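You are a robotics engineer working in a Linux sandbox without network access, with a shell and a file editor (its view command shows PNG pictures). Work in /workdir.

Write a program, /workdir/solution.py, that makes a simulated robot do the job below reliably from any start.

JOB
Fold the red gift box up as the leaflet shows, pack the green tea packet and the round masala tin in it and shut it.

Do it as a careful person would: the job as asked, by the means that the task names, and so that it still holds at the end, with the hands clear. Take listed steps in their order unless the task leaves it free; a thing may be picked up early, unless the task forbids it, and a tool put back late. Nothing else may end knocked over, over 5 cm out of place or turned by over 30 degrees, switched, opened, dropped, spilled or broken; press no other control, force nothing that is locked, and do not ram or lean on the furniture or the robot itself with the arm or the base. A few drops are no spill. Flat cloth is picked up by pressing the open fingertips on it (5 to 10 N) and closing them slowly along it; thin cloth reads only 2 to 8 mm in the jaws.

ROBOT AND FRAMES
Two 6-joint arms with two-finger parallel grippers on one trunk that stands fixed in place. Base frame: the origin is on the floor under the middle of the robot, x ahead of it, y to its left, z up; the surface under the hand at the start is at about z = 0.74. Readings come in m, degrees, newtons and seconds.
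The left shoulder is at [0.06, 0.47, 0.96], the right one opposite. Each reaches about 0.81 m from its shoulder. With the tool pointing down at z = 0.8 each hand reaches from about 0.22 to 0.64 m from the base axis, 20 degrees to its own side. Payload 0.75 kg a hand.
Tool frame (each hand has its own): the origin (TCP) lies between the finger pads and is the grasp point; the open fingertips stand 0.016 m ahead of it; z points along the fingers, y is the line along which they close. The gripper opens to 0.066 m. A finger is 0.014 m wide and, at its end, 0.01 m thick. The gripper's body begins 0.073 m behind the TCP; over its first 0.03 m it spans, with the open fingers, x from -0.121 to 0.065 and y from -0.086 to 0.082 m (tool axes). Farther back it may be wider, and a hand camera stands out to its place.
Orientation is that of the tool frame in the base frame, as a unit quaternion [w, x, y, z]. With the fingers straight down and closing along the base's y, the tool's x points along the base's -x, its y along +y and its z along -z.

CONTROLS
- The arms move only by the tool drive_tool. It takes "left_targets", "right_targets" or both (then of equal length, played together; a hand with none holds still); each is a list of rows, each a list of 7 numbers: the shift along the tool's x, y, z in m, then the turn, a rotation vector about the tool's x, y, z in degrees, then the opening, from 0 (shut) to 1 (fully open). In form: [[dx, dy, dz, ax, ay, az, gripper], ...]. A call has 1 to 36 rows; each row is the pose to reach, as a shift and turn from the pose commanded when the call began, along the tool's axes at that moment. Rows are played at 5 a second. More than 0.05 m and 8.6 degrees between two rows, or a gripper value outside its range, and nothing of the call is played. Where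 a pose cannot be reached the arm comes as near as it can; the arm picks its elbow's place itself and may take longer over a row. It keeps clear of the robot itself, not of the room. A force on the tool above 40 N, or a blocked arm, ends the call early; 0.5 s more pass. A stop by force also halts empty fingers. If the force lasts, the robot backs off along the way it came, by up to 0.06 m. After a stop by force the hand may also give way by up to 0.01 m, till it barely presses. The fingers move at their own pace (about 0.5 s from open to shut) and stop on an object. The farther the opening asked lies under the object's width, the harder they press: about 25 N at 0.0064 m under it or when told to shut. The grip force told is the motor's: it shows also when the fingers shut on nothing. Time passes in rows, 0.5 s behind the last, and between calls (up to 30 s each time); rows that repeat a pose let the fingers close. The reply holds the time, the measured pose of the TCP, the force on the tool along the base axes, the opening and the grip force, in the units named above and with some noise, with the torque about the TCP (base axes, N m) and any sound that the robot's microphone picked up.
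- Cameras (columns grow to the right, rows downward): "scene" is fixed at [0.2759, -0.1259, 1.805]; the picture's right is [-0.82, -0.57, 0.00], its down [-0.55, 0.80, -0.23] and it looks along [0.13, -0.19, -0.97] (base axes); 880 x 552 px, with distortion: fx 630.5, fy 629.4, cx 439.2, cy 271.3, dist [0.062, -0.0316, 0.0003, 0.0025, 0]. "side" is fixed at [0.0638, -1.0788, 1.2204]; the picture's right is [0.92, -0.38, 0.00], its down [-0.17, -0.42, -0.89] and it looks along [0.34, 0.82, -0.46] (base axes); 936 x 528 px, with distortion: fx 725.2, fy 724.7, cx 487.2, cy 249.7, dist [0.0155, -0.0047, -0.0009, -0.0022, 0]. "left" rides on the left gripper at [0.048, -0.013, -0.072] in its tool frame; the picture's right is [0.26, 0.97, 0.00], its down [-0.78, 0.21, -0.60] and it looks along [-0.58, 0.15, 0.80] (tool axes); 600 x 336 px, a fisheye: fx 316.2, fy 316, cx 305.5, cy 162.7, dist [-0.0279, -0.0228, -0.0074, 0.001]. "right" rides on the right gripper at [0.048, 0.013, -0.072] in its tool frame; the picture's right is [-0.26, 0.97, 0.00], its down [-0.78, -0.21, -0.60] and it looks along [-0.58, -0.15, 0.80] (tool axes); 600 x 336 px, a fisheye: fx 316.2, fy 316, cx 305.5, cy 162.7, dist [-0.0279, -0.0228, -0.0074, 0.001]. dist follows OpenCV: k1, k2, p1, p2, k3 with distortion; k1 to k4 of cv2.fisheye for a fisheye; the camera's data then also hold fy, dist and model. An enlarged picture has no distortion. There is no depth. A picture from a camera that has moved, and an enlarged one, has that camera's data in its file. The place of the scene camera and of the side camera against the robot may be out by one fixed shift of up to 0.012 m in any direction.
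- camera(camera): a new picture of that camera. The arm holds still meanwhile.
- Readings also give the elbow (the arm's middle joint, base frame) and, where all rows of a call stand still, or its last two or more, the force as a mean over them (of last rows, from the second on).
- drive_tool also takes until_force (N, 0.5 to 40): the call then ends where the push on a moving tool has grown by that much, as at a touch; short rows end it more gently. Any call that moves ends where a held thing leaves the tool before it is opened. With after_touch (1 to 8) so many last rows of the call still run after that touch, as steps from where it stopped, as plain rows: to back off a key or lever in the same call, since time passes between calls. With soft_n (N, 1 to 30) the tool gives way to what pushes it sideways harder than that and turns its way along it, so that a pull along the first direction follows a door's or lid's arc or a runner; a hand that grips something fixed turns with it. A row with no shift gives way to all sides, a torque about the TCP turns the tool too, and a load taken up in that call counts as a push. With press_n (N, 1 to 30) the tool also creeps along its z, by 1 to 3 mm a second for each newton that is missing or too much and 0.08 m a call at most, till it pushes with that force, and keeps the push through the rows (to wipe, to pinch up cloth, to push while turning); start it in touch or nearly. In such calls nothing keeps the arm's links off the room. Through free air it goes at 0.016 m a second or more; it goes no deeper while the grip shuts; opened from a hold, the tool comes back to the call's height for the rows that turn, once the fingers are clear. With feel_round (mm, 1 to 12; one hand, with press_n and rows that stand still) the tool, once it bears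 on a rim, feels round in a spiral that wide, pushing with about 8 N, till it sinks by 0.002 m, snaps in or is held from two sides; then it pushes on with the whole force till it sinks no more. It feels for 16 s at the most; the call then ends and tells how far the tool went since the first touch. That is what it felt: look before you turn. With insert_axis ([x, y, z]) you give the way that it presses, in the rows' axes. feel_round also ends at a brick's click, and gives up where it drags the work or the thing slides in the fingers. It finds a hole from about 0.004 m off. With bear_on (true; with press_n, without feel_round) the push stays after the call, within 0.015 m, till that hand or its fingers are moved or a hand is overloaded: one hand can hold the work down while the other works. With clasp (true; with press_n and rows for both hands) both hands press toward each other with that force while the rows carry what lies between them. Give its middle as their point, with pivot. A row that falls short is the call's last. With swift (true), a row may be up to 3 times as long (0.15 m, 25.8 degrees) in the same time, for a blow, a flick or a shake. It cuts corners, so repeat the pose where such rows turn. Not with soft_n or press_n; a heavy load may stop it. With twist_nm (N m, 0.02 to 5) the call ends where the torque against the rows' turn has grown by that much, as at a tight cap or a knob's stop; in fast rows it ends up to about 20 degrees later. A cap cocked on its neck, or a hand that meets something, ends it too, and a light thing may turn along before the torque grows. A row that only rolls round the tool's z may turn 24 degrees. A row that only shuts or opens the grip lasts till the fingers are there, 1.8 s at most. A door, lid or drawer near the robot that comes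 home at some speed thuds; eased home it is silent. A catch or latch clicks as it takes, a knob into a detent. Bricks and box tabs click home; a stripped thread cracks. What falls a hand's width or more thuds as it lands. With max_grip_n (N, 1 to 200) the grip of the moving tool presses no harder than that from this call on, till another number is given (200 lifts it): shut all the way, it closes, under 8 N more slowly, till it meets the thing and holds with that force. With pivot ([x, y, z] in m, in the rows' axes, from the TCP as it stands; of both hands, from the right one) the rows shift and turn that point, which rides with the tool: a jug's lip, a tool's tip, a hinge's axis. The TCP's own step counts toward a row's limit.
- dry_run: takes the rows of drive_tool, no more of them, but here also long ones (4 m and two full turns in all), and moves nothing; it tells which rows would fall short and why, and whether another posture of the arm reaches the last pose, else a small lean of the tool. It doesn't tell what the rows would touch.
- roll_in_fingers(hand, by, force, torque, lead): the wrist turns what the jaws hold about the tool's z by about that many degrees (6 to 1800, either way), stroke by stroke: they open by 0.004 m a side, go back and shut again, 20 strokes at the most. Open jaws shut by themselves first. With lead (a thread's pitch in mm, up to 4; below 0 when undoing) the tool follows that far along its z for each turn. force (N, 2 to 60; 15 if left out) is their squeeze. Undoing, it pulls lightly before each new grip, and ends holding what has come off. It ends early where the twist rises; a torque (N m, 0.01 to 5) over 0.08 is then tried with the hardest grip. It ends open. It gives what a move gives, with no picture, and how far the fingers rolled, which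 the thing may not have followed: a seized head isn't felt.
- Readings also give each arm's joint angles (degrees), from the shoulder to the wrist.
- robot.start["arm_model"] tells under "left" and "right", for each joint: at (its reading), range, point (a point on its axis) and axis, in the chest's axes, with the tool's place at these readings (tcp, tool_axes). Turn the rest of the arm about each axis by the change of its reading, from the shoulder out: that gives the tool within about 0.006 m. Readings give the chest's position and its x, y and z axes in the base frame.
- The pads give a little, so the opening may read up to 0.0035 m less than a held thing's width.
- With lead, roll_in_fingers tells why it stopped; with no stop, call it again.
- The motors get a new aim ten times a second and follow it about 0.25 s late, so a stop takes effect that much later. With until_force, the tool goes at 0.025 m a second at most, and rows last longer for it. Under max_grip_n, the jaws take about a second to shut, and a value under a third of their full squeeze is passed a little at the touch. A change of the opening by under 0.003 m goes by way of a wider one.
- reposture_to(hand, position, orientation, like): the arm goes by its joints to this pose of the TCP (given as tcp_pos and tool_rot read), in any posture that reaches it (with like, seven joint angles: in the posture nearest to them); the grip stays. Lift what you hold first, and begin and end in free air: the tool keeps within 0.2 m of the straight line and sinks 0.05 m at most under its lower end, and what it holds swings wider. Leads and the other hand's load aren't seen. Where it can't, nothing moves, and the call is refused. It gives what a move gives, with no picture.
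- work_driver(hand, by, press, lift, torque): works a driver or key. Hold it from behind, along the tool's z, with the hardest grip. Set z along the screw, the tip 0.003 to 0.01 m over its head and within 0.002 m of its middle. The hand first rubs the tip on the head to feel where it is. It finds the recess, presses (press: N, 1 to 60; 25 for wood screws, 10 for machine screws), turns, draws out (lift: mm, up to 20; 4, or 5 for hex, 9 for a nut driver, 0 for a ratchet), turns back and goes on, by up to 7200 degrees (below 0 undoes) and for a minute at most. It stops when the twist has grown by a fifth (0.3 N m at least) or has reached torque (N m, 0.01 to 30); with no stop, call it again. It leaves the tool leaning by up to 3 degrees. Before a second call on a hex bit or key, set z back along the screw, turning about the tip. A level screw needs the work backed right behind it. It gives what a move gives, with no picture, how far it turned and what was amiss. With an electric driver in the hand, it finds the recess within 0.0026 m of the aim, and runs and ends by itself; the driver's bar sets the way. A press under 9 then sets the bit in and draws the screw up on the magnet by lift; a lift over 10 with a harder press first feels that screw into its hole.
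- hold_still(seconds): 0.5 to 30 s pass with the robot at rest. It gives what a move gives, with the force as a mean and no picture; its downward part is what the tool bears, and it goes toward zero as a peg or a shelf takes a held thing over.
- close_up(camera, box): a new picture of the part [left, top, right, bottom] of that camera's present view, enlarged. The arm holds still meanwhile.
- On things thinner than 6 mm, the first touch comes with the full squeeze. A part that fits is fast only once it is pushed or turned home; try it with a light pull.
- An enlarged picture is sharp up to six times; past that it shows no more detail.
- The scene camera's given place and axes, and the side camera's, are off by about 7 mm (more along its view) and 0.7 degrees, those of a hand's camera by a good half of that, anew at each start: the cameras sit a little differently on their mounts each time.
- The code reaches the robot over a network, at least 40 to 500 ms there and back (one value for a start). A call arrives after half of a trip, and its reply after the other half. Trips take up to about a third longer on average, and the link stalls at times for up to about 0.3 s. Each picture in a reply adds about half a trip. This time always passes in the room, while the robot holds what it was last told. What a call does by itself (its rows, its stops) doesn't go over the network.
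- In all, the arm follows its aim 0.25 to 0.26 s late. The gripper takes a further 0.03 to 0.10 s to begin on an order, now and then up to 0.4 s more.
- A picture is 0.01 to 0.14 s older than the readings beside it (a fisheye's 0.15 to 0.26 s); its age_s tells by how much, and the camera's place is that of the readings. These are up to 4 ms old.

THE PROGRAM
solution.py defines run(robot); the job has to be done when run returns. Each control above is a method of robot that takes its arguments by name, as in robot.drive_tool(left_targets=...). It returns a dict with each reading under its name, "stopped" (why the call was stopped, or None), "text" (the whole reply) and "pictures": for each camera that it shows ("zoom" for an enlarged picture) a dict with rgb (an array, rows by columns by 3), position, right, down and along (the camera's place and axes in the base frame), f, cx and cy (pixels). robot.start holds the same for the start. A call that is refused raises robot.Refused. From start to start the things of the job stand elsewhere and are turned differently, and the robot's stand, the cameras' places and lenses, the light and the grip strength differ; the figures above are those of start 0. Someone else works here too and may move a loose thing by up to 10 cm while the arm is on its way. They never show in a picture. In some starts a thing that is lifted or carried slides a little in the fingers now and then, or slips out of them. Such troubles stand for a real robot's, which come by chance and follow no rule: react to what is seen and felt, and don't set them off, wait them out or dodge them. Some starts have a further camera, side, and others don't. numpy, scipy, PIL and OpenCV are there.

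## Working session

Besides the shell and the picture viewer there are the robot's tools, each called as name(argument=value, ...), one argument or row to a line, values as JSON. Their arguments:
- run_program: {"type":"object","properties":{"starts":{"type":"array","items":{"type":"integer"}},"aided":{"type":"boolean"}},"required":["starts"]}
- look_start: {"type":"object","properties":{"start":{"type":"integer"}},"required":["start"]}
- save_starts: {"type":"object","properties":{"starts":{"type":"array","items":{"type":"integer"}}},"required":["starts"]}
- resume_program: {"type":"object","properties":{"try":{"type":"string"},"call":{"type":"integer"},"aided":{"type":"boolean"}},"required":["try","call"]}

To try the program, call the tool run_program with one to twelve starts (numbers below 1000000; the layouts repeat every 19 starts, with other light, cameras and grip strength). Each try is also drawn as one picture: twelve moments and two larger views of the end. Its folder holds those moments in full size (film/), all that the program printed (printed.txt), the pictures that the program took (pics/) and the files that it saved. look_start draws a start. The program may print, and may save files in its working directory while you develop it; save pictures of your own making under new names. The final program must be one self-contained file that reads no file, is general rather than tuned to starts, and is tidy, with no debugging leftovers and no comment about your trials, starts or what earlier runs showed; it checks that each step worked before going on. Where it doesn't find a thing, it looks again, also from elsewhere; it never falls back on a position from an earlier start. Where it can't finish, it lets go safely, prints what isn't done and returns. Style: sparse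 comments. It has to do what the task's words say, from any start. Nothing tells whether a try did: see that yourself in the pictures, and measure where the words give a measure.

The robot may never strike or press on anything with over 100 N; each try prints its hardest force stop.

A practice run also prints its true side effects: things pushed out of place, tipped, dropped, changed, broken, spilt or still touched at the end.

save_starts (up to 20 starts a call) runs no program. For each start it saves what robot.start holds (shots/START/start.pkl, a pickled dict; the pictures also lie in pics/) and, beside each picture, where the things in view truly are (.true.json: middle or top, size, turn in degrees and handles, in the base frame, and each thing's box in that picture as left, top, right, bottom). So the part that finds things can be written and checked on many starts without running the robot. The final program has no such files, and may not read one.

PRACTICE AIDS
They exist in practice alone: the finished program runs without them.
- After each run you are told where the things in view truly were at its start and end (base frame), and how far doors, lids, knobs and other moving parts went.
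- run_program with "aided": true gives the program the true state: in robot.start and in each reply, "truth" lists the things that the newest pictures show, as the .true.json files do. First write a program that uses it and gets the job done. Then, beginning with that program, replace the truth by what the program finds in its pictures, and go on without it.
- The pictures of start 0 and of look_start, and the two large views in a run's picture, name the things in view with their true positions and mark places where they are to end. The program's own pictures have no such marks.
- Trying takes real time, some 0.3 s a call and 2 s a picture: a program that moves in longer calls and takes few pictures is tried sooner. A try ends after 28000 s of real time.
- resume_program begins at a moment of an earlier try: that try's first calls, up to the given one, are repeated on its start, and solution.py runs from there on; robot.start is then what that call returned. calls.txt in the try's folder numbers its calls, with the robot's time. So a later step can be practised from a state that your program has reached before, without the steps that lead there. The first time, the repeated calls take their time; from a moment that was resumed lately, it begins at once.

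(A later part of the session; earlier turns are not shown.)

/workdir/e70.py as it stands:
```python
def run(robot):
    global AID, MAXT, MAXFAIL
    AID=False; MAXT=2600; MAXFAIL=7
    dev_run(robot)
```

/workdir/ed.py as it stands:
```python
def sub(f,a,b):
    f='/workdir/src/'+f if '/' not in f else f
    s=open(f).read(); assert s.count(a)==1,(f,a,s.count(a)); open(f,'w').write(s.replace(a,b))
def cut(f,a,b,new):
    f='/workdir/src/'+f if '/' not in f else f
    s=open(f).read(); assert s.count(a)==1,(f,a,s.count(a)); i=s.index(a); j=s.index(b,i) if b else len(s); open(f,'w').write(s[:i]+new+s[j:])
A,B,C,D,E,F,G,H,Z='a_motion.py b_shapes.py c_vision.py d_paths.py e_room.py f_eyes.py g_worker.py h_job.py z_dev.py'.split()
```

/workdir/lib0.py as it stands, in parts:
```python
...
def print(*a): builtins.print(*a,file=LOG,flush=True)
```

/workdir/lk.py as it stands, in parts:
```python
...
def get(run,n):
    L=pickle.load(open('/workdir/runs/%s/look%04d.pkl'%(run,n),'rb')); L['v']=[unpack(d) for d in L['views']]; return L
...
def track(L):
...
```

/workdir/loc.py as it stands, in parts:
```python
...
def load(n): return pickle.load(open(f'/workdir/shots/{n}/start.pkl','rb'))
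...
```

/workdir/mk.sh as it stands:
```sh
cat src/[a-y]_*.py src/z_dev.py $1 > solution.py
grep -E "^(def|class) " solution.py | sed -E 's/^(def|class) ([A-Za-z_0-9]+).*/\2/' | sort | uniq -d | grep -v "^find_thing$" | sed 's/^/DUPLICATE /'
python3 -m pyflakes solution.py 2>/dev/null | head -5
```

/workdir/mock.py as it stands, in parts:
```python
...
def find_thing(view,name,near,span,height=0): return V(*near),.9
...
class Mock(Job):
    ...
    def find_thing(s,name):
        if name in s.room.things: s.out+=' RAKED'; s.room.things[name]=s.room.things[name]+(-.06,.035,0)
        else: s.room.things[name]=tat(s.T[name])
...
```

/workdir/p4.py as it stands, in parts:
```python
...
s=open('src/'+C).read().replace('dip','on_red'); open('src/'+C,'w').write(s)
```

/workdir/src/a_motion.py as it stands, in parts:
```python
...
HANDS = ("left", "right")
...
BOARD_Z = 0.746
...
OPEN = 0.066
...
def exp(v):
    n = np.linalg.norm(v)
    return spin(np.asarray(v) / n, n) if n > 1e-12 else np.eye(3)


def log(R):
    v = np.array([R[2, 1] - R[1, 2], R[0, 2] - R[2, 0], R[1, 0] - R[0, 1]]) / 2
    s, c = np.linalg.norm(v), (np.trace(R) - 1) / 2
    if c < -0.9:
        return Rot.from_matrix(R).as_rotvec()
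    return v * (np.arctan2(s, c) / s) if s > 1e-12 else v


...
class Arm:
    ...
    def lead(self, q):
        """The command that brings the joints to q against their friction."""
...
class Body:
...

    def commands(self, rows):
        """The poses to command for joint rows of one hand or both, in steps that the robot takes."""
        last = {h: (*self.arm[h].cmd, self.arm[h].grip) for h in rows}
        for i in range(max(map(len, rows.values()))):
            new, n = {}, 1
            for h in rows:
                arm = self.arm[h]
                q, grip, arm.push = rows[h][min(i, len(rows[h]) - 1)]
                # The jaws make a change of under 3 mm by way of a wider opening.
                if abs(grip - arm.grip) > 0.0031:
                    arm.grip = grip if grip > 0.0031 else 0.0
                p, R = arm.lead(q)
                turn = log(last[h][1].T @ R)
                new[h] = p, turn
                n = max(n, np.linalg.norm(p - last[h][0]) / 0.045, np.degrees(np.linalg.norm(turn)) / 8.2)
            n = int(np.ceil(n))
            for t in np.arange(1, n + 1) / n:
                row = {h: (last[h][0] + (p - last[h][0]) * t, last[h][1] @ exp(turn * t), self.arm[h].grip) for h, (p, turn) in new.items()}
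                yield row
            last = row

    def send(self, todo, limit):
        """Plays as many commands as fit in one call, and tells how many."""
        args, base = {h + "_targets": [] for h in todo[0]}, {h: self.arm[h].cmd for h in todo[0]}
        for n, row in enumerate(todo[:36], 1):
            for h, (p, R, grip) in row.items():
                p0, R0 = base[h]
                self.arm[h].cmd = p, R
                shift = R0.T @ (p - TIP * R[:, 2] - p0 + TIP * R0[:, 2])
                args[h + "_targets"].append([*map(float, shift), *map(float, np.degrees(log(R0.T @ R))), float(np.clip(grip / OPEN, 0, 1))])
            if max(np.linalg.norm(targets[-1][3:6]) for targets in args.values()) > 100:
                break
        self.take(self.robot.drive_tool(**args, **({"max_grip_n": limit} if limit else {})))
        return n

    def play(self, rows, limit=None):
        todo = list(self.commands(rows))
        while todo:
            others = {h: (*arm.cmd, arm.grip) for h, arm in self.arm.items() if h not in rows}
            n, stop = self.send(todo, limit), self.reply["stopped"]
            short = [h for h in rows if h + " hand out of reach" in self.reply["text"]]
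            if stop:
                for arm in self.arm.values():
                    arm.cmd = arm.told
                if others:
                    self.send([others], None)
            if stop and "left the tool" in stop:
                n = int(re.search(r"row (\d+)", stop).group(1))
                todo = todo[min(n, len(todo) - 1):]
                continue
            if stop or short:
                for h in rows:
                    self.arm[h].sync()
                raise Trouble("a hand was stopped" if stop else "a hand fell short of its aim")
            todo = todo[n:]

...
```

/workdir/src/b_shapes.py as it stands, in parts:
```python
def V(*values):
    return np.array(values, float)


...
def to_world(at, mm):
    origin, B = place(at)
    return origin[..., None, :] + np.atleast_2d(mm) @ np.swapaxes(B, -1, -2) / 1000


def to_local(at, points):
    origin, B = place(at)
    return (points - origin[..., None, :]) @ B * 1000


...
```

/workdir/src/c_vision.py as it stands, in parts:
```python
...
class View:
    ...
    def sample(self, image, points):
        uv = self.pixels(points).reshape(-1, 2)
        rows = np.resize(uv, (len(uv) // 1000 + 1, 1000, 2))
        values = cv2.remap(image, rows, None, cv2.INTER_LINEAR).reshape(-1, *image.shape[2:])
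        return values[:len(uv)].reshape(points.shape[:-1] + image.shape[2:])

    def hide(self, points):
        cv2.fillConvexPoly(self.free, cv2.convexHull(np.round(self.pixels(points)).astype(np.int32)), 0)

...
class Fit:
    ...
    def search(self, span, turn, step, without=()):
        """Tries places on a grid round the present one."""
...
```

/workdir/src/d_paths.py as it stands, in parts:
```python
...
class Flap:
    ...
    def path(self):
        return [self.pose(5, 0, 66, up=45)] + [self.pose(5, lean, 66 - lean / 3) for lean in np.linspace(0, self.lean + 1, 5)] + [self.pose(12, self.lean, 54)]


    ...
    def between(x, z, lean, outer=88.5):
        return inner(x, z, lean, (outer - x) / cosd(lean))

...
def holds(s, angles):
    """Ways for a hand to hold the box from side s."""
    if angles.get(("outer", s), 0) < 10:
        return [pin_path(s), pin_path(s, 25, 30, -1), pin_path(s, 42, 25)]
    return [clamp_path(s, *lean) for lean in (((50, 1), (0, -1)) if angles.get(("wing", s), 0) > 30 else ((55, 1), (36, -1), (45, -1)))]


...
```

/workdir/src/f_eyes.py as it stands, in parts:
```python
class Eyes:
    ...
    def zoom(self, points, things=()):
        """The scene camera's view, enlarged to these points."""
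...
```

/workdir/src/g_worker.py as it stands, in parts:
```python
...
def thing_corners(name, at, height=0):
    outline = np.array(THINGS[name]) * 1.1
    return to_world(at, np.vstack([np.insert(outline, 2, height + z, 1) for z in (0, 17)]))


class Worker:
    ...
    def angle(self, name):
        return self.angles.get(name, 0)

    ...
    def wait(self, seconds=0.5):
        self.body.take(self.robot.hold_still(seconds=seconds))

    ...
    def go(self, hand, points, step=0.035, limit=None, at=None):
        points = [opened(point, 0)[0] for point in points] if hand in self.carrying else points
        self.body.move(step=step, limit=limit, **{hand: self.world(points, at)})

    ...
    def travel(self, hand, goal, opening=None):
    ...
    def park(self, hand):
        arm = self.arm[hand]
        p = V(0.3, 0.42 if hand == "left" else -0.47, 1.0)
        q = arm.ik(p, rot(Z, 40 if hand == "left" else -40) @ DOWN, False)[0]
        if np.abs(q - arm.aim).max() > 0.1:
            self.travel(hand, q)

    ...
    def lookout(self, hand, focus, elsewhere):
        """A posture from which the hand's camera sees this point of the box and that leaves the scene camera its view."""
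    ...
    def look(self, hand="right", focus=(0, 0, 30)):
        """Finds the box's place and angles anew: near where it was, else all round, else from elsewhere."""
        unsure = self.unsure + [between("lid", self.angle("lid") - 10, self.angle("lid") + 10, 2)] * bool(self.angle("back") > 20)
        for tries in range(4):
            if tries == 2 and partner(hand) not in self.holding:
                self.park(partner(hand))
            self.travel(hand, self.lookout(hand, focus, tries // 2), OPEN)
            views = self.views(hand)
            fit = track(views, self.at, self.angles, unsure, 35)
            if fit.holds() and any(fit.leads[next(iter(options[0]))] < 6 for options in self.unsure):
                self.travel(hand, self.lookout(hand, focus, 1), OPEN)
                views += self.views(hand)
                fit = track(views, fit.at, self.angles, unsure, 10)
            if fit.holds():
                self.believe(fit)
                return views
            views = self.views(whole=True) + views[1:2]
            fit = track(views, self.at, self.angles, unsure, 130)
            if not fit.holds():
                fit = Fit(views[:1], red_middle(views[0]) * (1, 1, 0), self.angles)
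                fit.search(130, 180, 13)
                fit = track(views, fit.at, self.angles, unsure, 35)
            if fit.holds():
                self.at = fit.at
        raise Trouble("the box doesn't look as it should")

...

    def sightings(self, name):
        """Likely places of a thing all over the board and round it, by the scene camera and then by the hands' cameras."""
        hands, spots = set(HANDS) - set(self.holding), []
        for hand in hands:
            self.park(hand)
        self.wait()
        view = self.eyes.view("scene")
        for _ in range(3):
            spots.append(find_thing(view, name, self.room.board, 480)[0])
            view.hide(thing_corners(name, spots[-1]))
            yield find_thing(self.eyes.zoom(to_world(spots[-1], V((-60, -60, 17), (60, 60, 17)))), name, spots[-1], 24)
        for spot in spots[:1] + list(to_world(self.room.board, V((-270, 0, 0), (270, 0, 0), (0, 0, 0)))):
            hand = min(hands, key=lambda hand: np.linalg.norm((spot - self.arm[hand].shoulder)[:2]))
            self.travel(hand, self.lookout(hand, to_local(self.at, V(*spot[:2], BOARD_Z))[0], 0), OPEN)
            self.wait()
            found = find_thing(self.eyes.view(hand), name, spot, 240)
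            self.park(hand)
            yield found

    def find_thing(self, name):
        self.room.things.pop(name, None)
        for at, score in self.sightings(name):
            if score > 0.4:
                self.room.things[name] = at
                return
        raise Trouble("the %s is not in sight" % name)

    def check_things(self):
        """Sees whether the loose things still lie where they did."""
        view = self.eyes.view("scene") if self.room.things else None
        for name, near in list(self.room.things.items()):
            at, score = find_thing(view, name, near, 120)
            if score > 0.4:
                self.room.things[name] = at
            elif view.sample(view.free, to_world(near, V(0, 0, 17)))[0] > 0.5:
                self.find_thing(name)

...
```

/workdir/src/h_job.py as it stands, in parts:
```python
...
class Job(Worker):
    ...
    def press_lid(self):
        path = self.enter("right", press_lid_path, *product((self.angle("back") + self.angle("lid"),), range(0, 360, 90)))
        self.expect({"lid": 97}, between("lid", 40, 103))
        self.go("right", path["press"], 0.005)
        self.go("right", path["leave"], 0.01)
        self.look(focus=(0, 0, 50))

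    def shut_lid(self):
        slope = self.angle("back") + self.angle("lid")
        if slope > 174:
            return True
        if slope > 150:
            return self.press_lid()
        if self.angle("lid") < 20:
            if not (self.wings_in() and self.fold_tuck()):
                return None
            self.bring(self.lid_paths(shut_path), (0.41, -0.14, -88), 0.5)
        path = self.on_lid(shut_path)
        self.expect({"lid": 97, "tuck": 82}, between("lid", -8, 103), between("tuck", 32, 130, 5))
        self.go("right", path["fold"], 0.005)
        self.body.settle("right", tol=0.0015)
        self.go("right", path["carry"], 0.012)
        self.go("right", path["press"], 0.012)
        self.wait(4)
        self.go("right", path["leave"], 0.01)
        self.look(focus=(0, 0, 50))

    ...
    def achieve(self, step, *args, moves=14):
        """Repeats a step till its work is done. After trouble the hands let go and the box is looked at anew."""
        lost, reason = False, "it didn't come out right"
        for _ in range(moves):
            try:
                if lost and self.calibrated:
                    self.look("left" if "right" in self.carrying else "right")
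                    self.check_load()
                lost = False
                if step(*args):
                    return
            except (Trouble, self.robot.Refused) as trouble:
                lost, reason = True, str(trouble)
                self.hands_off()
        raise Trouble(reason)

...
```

View /tmp/a.png

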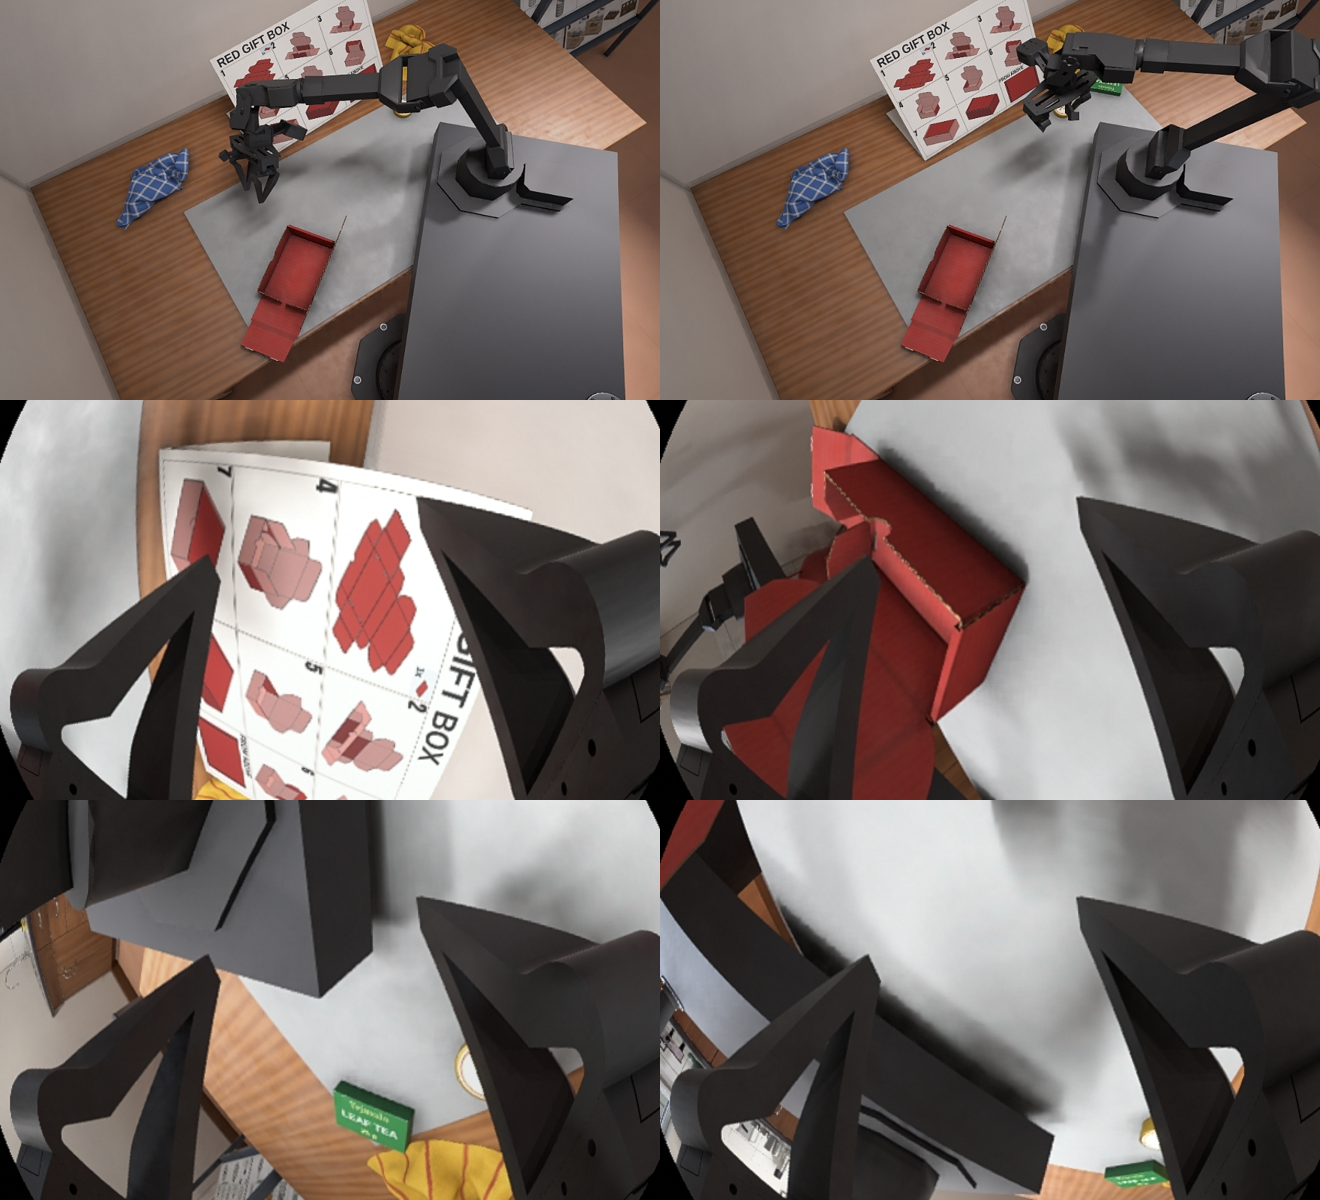

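```bash
cd /workdir; for f in runs/09[5-9]_start*/trace.txt; do python3 - $f <<'E'
import sys,re
f=sys.argv[1]; L=[l for l in open(f)]
g=lambda k,l:(lambda m:int(m.group(1)) if m else 0)(re.search(r' %s(-?\d+) '%k,l))
t=[g('t',l) for l in L]; lid=[g('l',l[14:]) for l in L]
if L and max(lid)>90: print(f[5:-10],'maxtuck',max(t),'maxlid',max(lid),'end',lid[-1],t[-1],re.findall(r' w[+-]\d+| b\d+',L[-1]))
E
done; ls runs/099_start89/look087*; cat lk.py | head -30; grep -n "def track" -A22 src/c_vision.py
```

```text
099_start78 maxtuck 123 maxlid 96 end 96 83 [' b86', ' w+93']
099_start79 maxtuck 130 maxlid 96 end 95 84 [' b86', ' w+93']
099_start80 maxtuck 130 maxlid 98 end 90 88 [' b85', ' w+94']
099_start81 maxtuck 124 maxlid 97 end 97 82 [' b85', ' w+93']
099_start83 maxtuck 125 maxlid 97 end 96 84 [' b86', ' w+93']
099_start85 maxtuck 121 maxlid 97 end 97 82 [' b86', ' w+92']
099_start86 maxtuck 125 maxlid 96 end 95 84 [' w+92']
099_start87 maxtuck 128 maxlid 97 end 96 83 [' b86', ' w+92']
099_start88 maxtuck 129 maxlid 95 end 95 84 [' b87', ' w+91']
099_start93 maxtuck 125 maxlid 97 end 97 82 [' b85', ' w+92']
runs/099_start89/look0871.pkl
runs/099_start89/look0876.pkl
from loc import *
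def short(n): return n[0] if isinstance(n,str) else ''.join(w[0] for w in n[0].split())+'+-'[n[1]<0]
def unpack(d):
    pic=dict(d['pic']); pic['rgb']=cv2.imdecode(pic['rgb'],1)
    v=View(pic,d['eye'],d['R'],d['grey'],d['slack']); v.free=cv2.imdecode(d['free'],0).astype(np.float32); v.done_hiding(); return v
def get(run,n):
    L=pickle.load(open('/workdir/runs/%s/look%04d.pkl'%(run,n),'rb')); L['v']=[unpack(d) for d in L['views']]; return L
track0=track
def track(L):
    A=dict(L['angles'])
    for s in (1,-1):
        if is_rolled(A,s): A.update(rolled_side(s))
    fit=Fit(L['v'],L['at'],A)
    if L['mode']=='glance': fit.refine({name:1.5 for name in L['angles']},(10,7,5,3.5,2.5,2),slack=3)
    else:
        lid=L['angles'].get('lid',0); fit=track0(L['v'],L['at'],A,L['unsure']+[between('lid',lid-10,lid+10,2)]*bool(L['angles'].get('back',0)>20),35)
    return fit
def show(A): return ' '.join('%s%.0f'%(short(k),a) for k,a in A.items() if abs(a)>1.5)
if __name__=='__main__':
    ims=[]
    for n in map(int,sys.argv[2:]):
        L=get(sys.argv[1],n); fit=track(L); print(n,'est',show(fit.angles),'\n   true',show(L['tangles']),[int(c.sum()) for c in fit.score()])
        ims+=[draw(fit,k,1.5) for k in range(len(fit.views))]
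    tile(ims,2,800)
263:def track(views, at, angles, unsure, span):
264-    """The better of two fits: one from where the box was, and one from the best place within span mm of that."""
265-    near, far, names = Fit(views, at, angles), Fit(views, at, angles), {name for options in unsure for name in options[0]}
266-    far.search(span, span / 2.5, span / 10 + 3, names)
267-    far.search(span / 10 + 2, span / 25 + 1.5, 3, names)
268-    fits = [far] + [near] * bool(distance(near.at, far.at) > 7)
269-    best = max((fit.settle(unsure) for fit in fits), key=lambda fit: fit.merit(reach=1.5))
270-    best.review()
271-    return best
272-
273-
274-def top_view(view, image, low, high, z, step):
275-    x, y = np.meshgrid(np.arange(low[0], high[0], step), np.arange(low[1], high[1], step))
276-    points = np.dstack([x, y, np.full(x.shape, z)])
277-    return view.sample(image, points), points
278-
279-
280-def red_middle(view):
281-    """The middle of the largest red patch on the table."""
282-    red, points = top_view(view, view.layers[..., 1].copy(), (0, -0.9), (0.9, 0.9), BOARD_Z, 0.004)
283-    count, labels, stats, _ = cv2.connectedComponentsWithStats(cv2.morphologyEx((red > 0.5).astype(np.uint8), cv2.MORPH_CLOSE, np.ones((3, 3))))
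284-    if count < 2:
285-        raise Trouble("no red card is in sight")
```

```bash
cd /workdir; export OMP_NUM_THREADS=1; python3 lk.py 099_start89 871 876; sed -n 92,262p src/c_vision.py; grep -n "save\|imwrite" loc.py
```

```text
871 est fe+90 f89 be+90 b87 l105 r+90 i+90 o+90 r-90 i-90 o-90 be-90 fe-90 w-92 w+87 t82 
   true f89 b86 l38 t61 fe+90 be+90 w+88 o+90 r+89 i+91 fe-90 be-90 w-92 o-90 r-89 i-90 [355, 462]
876 est fe+90 f89 be+90 b87 l105 r+90 i+90 o+90 r-90 i-90 o-90 be-90 fe-90 w-92 w+87 t82 
   true f89 b86 l38 t61 fe+90 be+90 w+88 o+90 r+89 i+91 fe-90 be-90 w-92 o-90 r-89 i-90 [425, 538]

def responses(view, points, across, on_red, far, reach):
    """How much the picture looks like each edge at offsets across it; also the offsets in mm, and which edges are in sight."""
    pixel = far / view.picture["f"]
    per_mm = 2 / np.median(pixel)
    pad, n = int(6 + 2.2 * per_mm), int(reach * per_mm) + 1
    offsets = pixel[:, None] * np.arange(-n - pad, n + pad + 1) / 2
    layers = view.sample(view.layers, points[:, None] + across[:, None] * offsets[..., None] / 1000)

    def at(layer, shift):
        return layers[:, pad + shift:pad + shift + 2 * n + 1, layer]

    step = (at(0, -2) - at(0, 2)) / (np.abs(at(0, -5)) + 0.08) * at(1, -5) * at(2, pad)
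    w = int(3 + per_mm)
    low = np.minimum(at(0, -w), at(0, w))
    ridge = (low - at(0, 0)) / (np.abs(low) + 0.08) * at(1, -w) * at(1, w)
    shade = np.abs(at(0, -2) - at(0, 2)) / (np.maximum(at(0, -5), at(0, 5)).clip(0) + 0.08) * at(1, -5) * at(1, 5)
    sight = np.minimum((at(1, -pad) + at(2, -pad))[:, n], (at(1, pad) + at(2, pad))[:, n]) > 0.5
    return np.where(on_red[:, None], np.maximum(1.4 * ridge, 1.3 * shade), step), offsets[:, pad:-pad], sight


def between(name, low, high, step=3):
    return [{name: angle} for angle in np.arange(low, high + 0.1, step)]


def is_rolled(angles, s):
    return angles.get(("outer", s), 0) > 84 and angles.get(("rim", s), 0) + angles.get(("inner", s), 0) > 165


def rolled_side(s):
    return {(name, s): 90 for name in ("outer", "rim", "inner", "front ear", "back ear")}


def distinct(pixels, size):
    """How many edge points these are, if those that fall on the same spot of the picture count as one."""
    return (1.15 / np.exp(-0.5 * cdist(pixels, pixels, "sqeuclidean") / size ** 2).sum(1)).sum()


class Fit:
    """The box's place and hinge angles as they fit some views. Each view gets a small shift and turn of its own."""

    def __init__(self, views, at, angles):
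        self.views, self.at, self.angles = views, np.array(at, float), dict(angles)
        self.drift, self.leads = np.zeros((len(views), 6)), {}

    def locked(self):
        return [name for s in (1, -1) if is_rolled(self.angles, s) for name in rolled_side(s)]

    def edges(self, k, angles=None, without=()):
        view, (origin, B) = self.views[k], place(self.at)
        origin, B = origin + B @ self.drift[k, :3] / 1000, B @ exp(np.radians(self.drift[k, 3:]))
        edges = contour(angles or self.angles, (view.eye - origin) @ B * 1000)
        without = {*without, *[(wall + " ear", s) for wall in ("front", "back") for s in (1, -1) if is_rolled(angles or self.angles, s)]}
        keep = ~np.isin(edges[3], [i for i, name in enumerate(NAMES) if set(lineage(name)) & without])
        P, across, on_red, owner, far = (e[keep] for e in edges)
        return P, across, owner, (origin + P @ B.T / 1000, across @ B.T, on_red, far)

    def matches(self, angles=None, reach=1.5):
        """Per view its edges, the panel of each, which are found and which are in sight but missing."""
        for k, view in enumerate(self.views):
            _, _, owner, edges = self.edges(k, angles)
            if len(owner):
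                strength, offsets, sight = responses(view, *edges, reach)
                hit = (strength * np.exp(-0.25 * (offsets / reach) ** 2)).max(1) > 0.22
                yield view, edges, owner, hit, sight & ~hit

    def score(self):
        """Per panel, how many of its edge points are found and how many are in sight."""
        found, seen = np.zeros((2, len(NAMES)))
        for _, _, owner, hit, missing in self.matches():
            found += np.bincount(owner, hit, len(NAMES))
            seen += np.bincount(owner, hit | missing, len(NAMES))
        return found, seen

    def merit(self, option={}, reach=2.5):
        total = 0
        for view, (points, _, on_red, far), _, hit, missing in self.matches({**self.angles, **option}, reach):
            pixels, size = view.pixels(points), 2.2 * view.picture["f"] / np.median(far)
            total += sum(w * distinct(pixels[which], size) for w, which in ((1, hit), (-0.8, missing & ~on_red), (-0.35, missing & on_red)))
        return total

    def search(self, span, turn, step, without=()):
        """Tries places on a grid round the present one."""
        line = np.arange(-span, span + 0.1, step) / 1000
        shifts = np.stack(np.meshgrid(line, line, 0), -1).reshape(-1, 1, 3)
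        start, best = self.at, -np.inf
        for yaw in np.arange(-turn, turn + 0.1, step / 2.5):
            self.at, total = start + (0, 0, yaw), -np.linalg.norm(shifts[:, 0], axis=1) * 20 - abs(yaw) * 0.02
            for k, view in enumerate(self.views):
                points, across, on_red, _ = self.edges(k, without=without)[3]
                points, gap = points[~on_red][::2] + shifts, across[~on_red][::2] * 0.0009 * step
                inner, outer = view.sample(view.layers, points - gap), view.sample(view.layers, points + gap + gap * 1.5 / step)
                total += (inner[..., 1] * outer[..., 2] - 0.5 * inner[..., 2] - 0.5 * outer[..., 1]).sum(1)
            if total.max() > best:
                best, found = total.max(), self.at + shifts[total.argmax(), 0]
        self.at = found

    def holds(self, least=60):
        found, seen = (count.sum() for count in self.score())
        return found >= max(least, 0.55 * seen)

    def choose(self, options):
        """Takes the best of several sets of angles, favouring those near the present one, and notes its lead over unlike ones."""
        values = np.array([list(option.values()) for option in options], float)
        change = np.abs(values - [self.angles.get(name, 0) for name in options[0]]).sum(1)
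        merits = [self.merit(option) for option in options] - 0.15 * np.minimum(change, 40)
        best = merits.argmax()
        self.angles.update(options[best])
        self.leads[next(iter(options[0]))] = merits[best] - merits[np.abs(values - values[best]).sum(1) > 20].max(initial=-np.inf)

    def settle(self, unsure):
        """Finds the place by the panels whose angles are known, then the other angles among their options."""
        names = {name for options in unsure for name in options[0]}
        self.refine({name: 2 for name in self.angles if name not in names}, without=names)
        for options in sorted(unsure, key=lambda options: len(lineage(next(iter(options[0]))))):
            self.choose(options)
        self.refine({name: 5 if name in names else 2 for name in self.angles})
        return self

    def review(self):
        """Tries other angles for each panel whose edges are not where they should be."""
        found, seen = self.score()
        for k, name in list(enumerate(NAMES))[1:]:
            if seen[k] > 5 and found[k] < 0.45 * seen[k] and name[0] != "rim" and name not in self.locked():
                kept, angle, merit = dict(self.angles), self.angles.get(name, 0), self.merit()
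                self.choose(between(name, max(angle - 72, -20), min(angle + 72, 130), 4))
                if abs(self.angles[name] - angle) > 5 and self.merit() > merit + 10:
                    self.refine({name: 5})
                    found, seen = self.score()
                else:
                    self.angles = kept

    def refine(self, loose, reaches=(7, 5, 3.5, 2.5, 2), without=(), slack=20):
        """Moves the model onto the nearest edges. loose tells by how many degrees each hinge may be out."""
        loose = {name: spread for name, spread in loose.items() if name not in self.locked()}
        hinges, n = list(loose), 3 + len(loose)
        spread = np.r_[[slack, slack, slack / 2], list(loose.values()), np.concatenate([np.repeat(v.slack, 3) for v in self.views])]
        moved = np.r_[np.zeros(n), self.drift.ravel()]
        for reach in reaches:
            J, error, weight = [np.zeros((0, len(spread)))], [[]], [[]]
            placed = unfold(self.angles)
            for k, view in enumerate(self.views):
                P, across, owner, edges = self.edges(k, without=without)
                if not len(P):
                    continue
                strength, offsets, _ = responses(view, *edges, reach)
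                best = (strength * np.exp(-0.5 * (offsets / reach) ** 2))[:, 1:-1].argmax(1) + 1
                a, b, c = (strength[np.arange(len(P)), best + i] for i in (-1, 0, 1))
                pixel = 2 * (offsets[:, 1] - offsets[:, 0])
                error.append(offsets[np.arange(len(P)), best] + np.clip((c - a) / np.maximum(4 * b - 2 * a - 2 * c, 1e-3), -1, 1) * pixel / 2)
                weight.append((b > 0.22) / (0.8 + pixel ** 2 + 0.15 * reach ** 2))
                rows, moment = np.zeros((len(P), len(spread))), np.radians(np.cross(P, across))
                rows[:, :3] = np.c_[across[:, :2], moment[:, 2]]
                rows[:, n + 6 * k:n + 6 * k + 6] = np.c_[across, moment]
                for j, name in enumerate(hinges):
                    (R, t), (_, at, out, _) = placed[name], PANELS[name]
                    rides = np.array([name in lineage(other) for other in NAMES])[owner]
                    rows[:, 3 + j] = rides * np.radians(np.cross(P - R @ V(*at, 1) - t, across) @ R @ np.cross(V(*out, 0), Z))
                J.append(rows)
            J, error, weight = np.vstack(J), np.concatenate(error), np.concatenate(weight)
            d = np.zeros(len(spread))
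            for width in np.linspace(reach, max(reach / 4, 0.7), 7):
                w = weight / (1 + ((error - J @ d) / width) ** 2) ** 2
                self.doubt = np.linalg.inv(J.T @ (J * w[:, None]) + np.diag(spread ** -2.0))
                d = self.doubt @ (J.T @ (w * error) - moved / spread ** 2)
            moved += d
            self.at = self.at + np.r_[(place(self.at)[1] @ V(*d[:2], 0))[:2] / 1000, d[2]]
            self.angles.update({name: self.angles.get(name, 0) + d[3 + j] for j, name in enumerate(hinges)})
            self.drift = moved[n:].reshape(-1, 6).copy()


22:    cv2.imwrite('/workdir/'+f,np.vstack([np.hstack(ims[i:i+cols]) for i in range(0,len(ims),cols)]))
```

```bash
cd /workdir; export OMP_NUM_THREADS=1; cp -r src src_bak_0612; cat > /tmp/p.py <<'E'
from ed import *
cut(A,'    def commands(self, rows):','    def send(self, todo, limit):','''    def commands(self, rows):
        """The poses and openings to command for joint rows of one hand or both."""
        for i in range(max(map(len, rows.values()))):
            row = {}
            for h in rows:
                arm = self.arm[h]
                q, grip, arm.push = rows[h][min(i, len(rows[h]) - 1)]
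                # The jaws make a change of under 3 mm by way of a wider opening.
                if abs(grip - arm.grip) > 0.0031:
                    arm.grip = grip if grip > 0.0031 else 0.0
                row[h] = (*arm.lead(q), arm.grip)
            yield row

    def spaced(self, commands):
        """The commands, with more between those that lie too far apart for one row."""
        last, todo = {h: arm.cmd for h, arm in self.arm.items()}, []
        for row in commands:
            ways = {h: (p - last[h][0], log(last[h][1].T @ R), grip) for h, (p, R, grip) in row.items()}
            n = int(np.ceil(max(max(1, np.linalg.norm(shift) / 0.045, np.degrees(np.linalg.norm(turn)) / 8.2) for shift, turn, _ in ways.values())))
            todo += [{h: (last[h][0] + shift * t, last[h][1] @ exp(turn * t), grip) for h, (shift, turn, grip) in ways.items()} for t in np.arange(1, n + 1) / n]
            last = row
        return todo

''')
sub(A,'todo = list(self.commands(rows))','todo = self.spaced(self.commands(rows))')
sub(A,'self.send([others], None)','self.send(self.spaced([others]), None)')
sub(A,'todo = todo[min(n, len(todo) - 1):]','todo = self.spaced(todo[min(n, len(todo) - 1):])')
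cut(G,'    def sightings(self, name):','    def find_thing(self, name):','''    def from_above(self, name, count):
        """The likeliest places of a thing all over the board and round it, as the scene camera shows them."""
        view = self.eyes.view("scene")
        for _ in range(count):
            spot = find_thing(view, name, self.room.board, 480)[0]
            view.hide(thing_corners(name, spot))
            yield find_thing(self.eyes.zoom(to_world(spot, V((-60, -60, 17), (60, 60, 17)))), name, spot, 24)

    def sightings(self, name):
        """Likely places of a thing: first with the hands parked, then with a hand's camera over each part of the board."""
        hands = set(HANDS) - set(self.holding)
        for hand in hands:
            self.park(hand)
        self.wait()
        yield from self.from_above(name, 3)
        for elsewhere, along in product((0, 1), (-270, 270, 0)):
            spot = to_world(self.room.board, along * X)[0]
            hand = min(hands, key=lambda hand: np.linalg.norm((spot - self.arm[hand].shoulder)[:2]))
            self.travel(hand, self.lookout(hand, to_local(self.at, V(*spot[:2], BOARD_Z))[0], elsewhere), OPEN)
            self.wait()
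            found = [find_thing(self.eyes.view(hand), name, spot, 240), *self.from_above(name, 2)]
            self.park(hand)
            yield max(found, key=lambda sighting: sighting[1])

''')
sub(G,'''        """Sees whether the loose things still lie where they did."""''','''        """Sees whether the loose things still lie where they did. Where the dark arm covers a place, nothing is learned."""''')
sub(G,'''            elif view.sample(view.free, to_world(near, V(0, 0, 17)))[0] > 0.5:''','''            elif view.sample(view.free * view.rgb[..., 1], to_world(near, V(*product((-20, 0, 20), (-20, 0, 20), [17])))).min() > 0.5:''')
sub(G,'''        unsure = self.unsure + [between("lid", self.angle("lid") - 10, self.angle("lid") + 10, 2)] * bool(self.angle("back") > 20)
''','''        swaying = self.angle("back") > 20 and not any("lid" in options[0] for options in self.unsure)
        unsure = self.unsure + [between("lid", self.angle("lid") - 10, self.angle("lid") + 10, 2)] * bool(swaying)
''')
sub(H,'''        self.go("right", path["press"], 0.005)
        self.go("right", path["leave"], 0.01)''','''        self.go("right", path["press"], 0.005)
        self.wait(25)
        self.go("right", path["leave"], 0.01)''')
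sub(H,'''        if slope > 174:
            return True
        if slope > 150:
            return self.press_lid()''','''        if slope > 178 - 2 * min(self.tries["lid"], 2):
            return True
        if slope > 150:
            self.tries["lid"] += 1
            return self.press_lid()''')
sub(H,'''        self.go("right", path["press"], 0.012)
        self.wait(4)''','''        self.go("right", path["press"], 0.012)
        self.wait(15)''')
sub(H,'''                lost, reason = True, str(trouble)
''','''                lost, reason = True, str(trouble)
                print("Looking again: %s." % reason)
''')
E
python3 /tmp/p.py; sed -i 's/L\[.unsure.\]+\[between(.lid.,lid-10,lid+10,2)\]\*bool(L\[.angles.\].get(.back.,0)>20)/L["unsure"]+[between("lid",lid-10,lid+10,2)]*bool(L["angles"].get("back",0)>20 and not any("lid" in o[0] for o in L["unsure"]))/' lk.py; grep -c 'not any' lk.py; sh mk.sh e70.py; head -12 loc.py
cat > t60.py <<'E'
from lk import *
import glob
for f in sorted(glob.glob('runs/09[3-9]_start*/look*.pkl'))[int(sys.argv[1])::2]:
    n=int(f[-8:-4])
    if n<600: continue
    L=pickle.load(open(f,'rb'))
    if L['mode']=='glance' or not any('lid' in o[0] for o in L['unsure']): continue
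    L=get(f.split('/')[1],n); fit=track(L); T=L['tangles']; A=fit.angles
    print(f[5:],len(L['v']),'est b%.0f l%.0f t%.0f slope %.1f'%(A['back'],A['lid'],A['tuck'],A['back']+A['lid']),'true b%.0f l%.0f t%.0f slope %.1f'%(T['back'],T['lid'],T['tuck'],T['back']+T['lid']),fit.holds(),{k:round(v) for k,v in fit.leads.items() if np.isfinite(v)},flush=True)
E
(python3 t60.py 0 > /tmp/o0 2>&1 & python3 t60.py 1 > /tmp/o1 2>&1; wait); sort /tmp/o0 /tmp/o1
```

```text
1
import pickle,sys,json,glob,time
for _f in sorted(glob.glob('/workdir/src/[a-y]_*.py')): exec(open(_f).read())
np.set_printoptions(precision=3,suppress=True,linewidth=200)
def note(*a): pass
def load(n): return pickle.load(open(f'/workdir/shots/{n}/start.pkl','rb'))
def truth(n):
    T={}
    for f in glob.glob(f'/workdir/shots/{n}/pics/*.true.json'):
        j=json.load(open(f))
        for t in (j if isinstance(j,list) else j.get('things',j)): T[t['name']]=t
    return T
def tat(t): return V(*t['centre'][:2],t['yaw'])
099_start78/look0792.pkl 2 est b86 l97 t82 slope 183.2 true b86 l96 t83 slope 182.2 True {'lid': 48, 'tuck': 4}
099_start78/look0797.pkl 2 est b86 l99 t83 slope 185.1 true b86 l96 t83 slope 182.2 True {'lid': 58, 'tuck': 7}
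099_start79/look0823.pkl 2 est b86 l92 t102 slope 177.9 true b86 l95 t84 slope 181.1 True {'lid': 34, 'tuck': 32}
099_start80/look0831.pkl 2 est b86 l100 t83 slope 186.1 true b85 l90 t88 slope 175.2 True {'lid': 78, 'tuck': 7}
099_start80/look0836.pkl 2 est b87 l100 t83 slope 187.3 true b85 l90 t88 slope 175.2 True {'lid': 88, 'tuck': 4}
099_start81/look0782.pkl 2 est b86 l89 t98 slope 175.0 true b85 l97 t82 slope 182.1 True {'lid': 34, 'tuck': 43}
099_start83/look0842.pkl 2 est b86 l94 t117 slope 180.4 true b86 l96 t84 slope 181.1 True {'lid': 83, 'tuck': 13}
099_start85/look0848.pkl 2 est b85 l99 t97 slope 184.2 true b86 l97 t82 slope 182.2 True {'lid': 41, 'tuck': 8}
099_start86/look1061.pkl 2 est b86 l95 t116 slope 180.7 true b85 l95 t84 slope 180.2 True {'lid': 31, 'tuck': 6}
099_start86/look1066.pkl 2 est b86 l97 t87 slope 183.5 true b86 l95 t84 slope 181.1 True {'lid': 73, 'tuck': 9}
099_start87/look0837.pkl 2 est b86 l93 t87 slope 178.8 true b86 l96 t83 slope 181.7 True {'lid': 65, 'tuck': 5}
099_start87/look0842.pkl 2 est b87 l93 t120 slope 179.7 true b86 l96 t83 slope 181.7 True {'lid': 60, 'tuck': 4}
099_start88/look0814.pkl 2 est b87 l103 t82 slope 189.7 true b87 l95 t84 slope 182.2 True {'lid': 38, 'tuck': 5}
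099_start88/look0819.pkl 2 est b87 l96 t87 slope 183.3 true b87 l95 t84 slope 182.2 True {'lid': 55, 'tuck': 5}
099_start89/look0871.pkl 2 est b87 l37 t60 slope 124.2 true b86 l38 t61 slope 123.8 True {'lid': 60, 'tuck': 43}
099_start89/look0876.pkl 2 est b87 l37 t60 slope 124.3 true b86 l38 t61 slope 123.8 True {'lid': 65, 'tuck': 32, ('wing', -1): 23}
099_start93/look0808.pkl 2 est b86 l97 t82 slope 182.5 true b85 l97 t82 slope 182.1 True {'lid': 69, 'tuck': 4}
099_start93/look0813.pkl 2 est b85 l98 t82 slope 183.2 true b85 l97 t82 slope 182.1 True {'lid': 48, 'tuck': 4}
```

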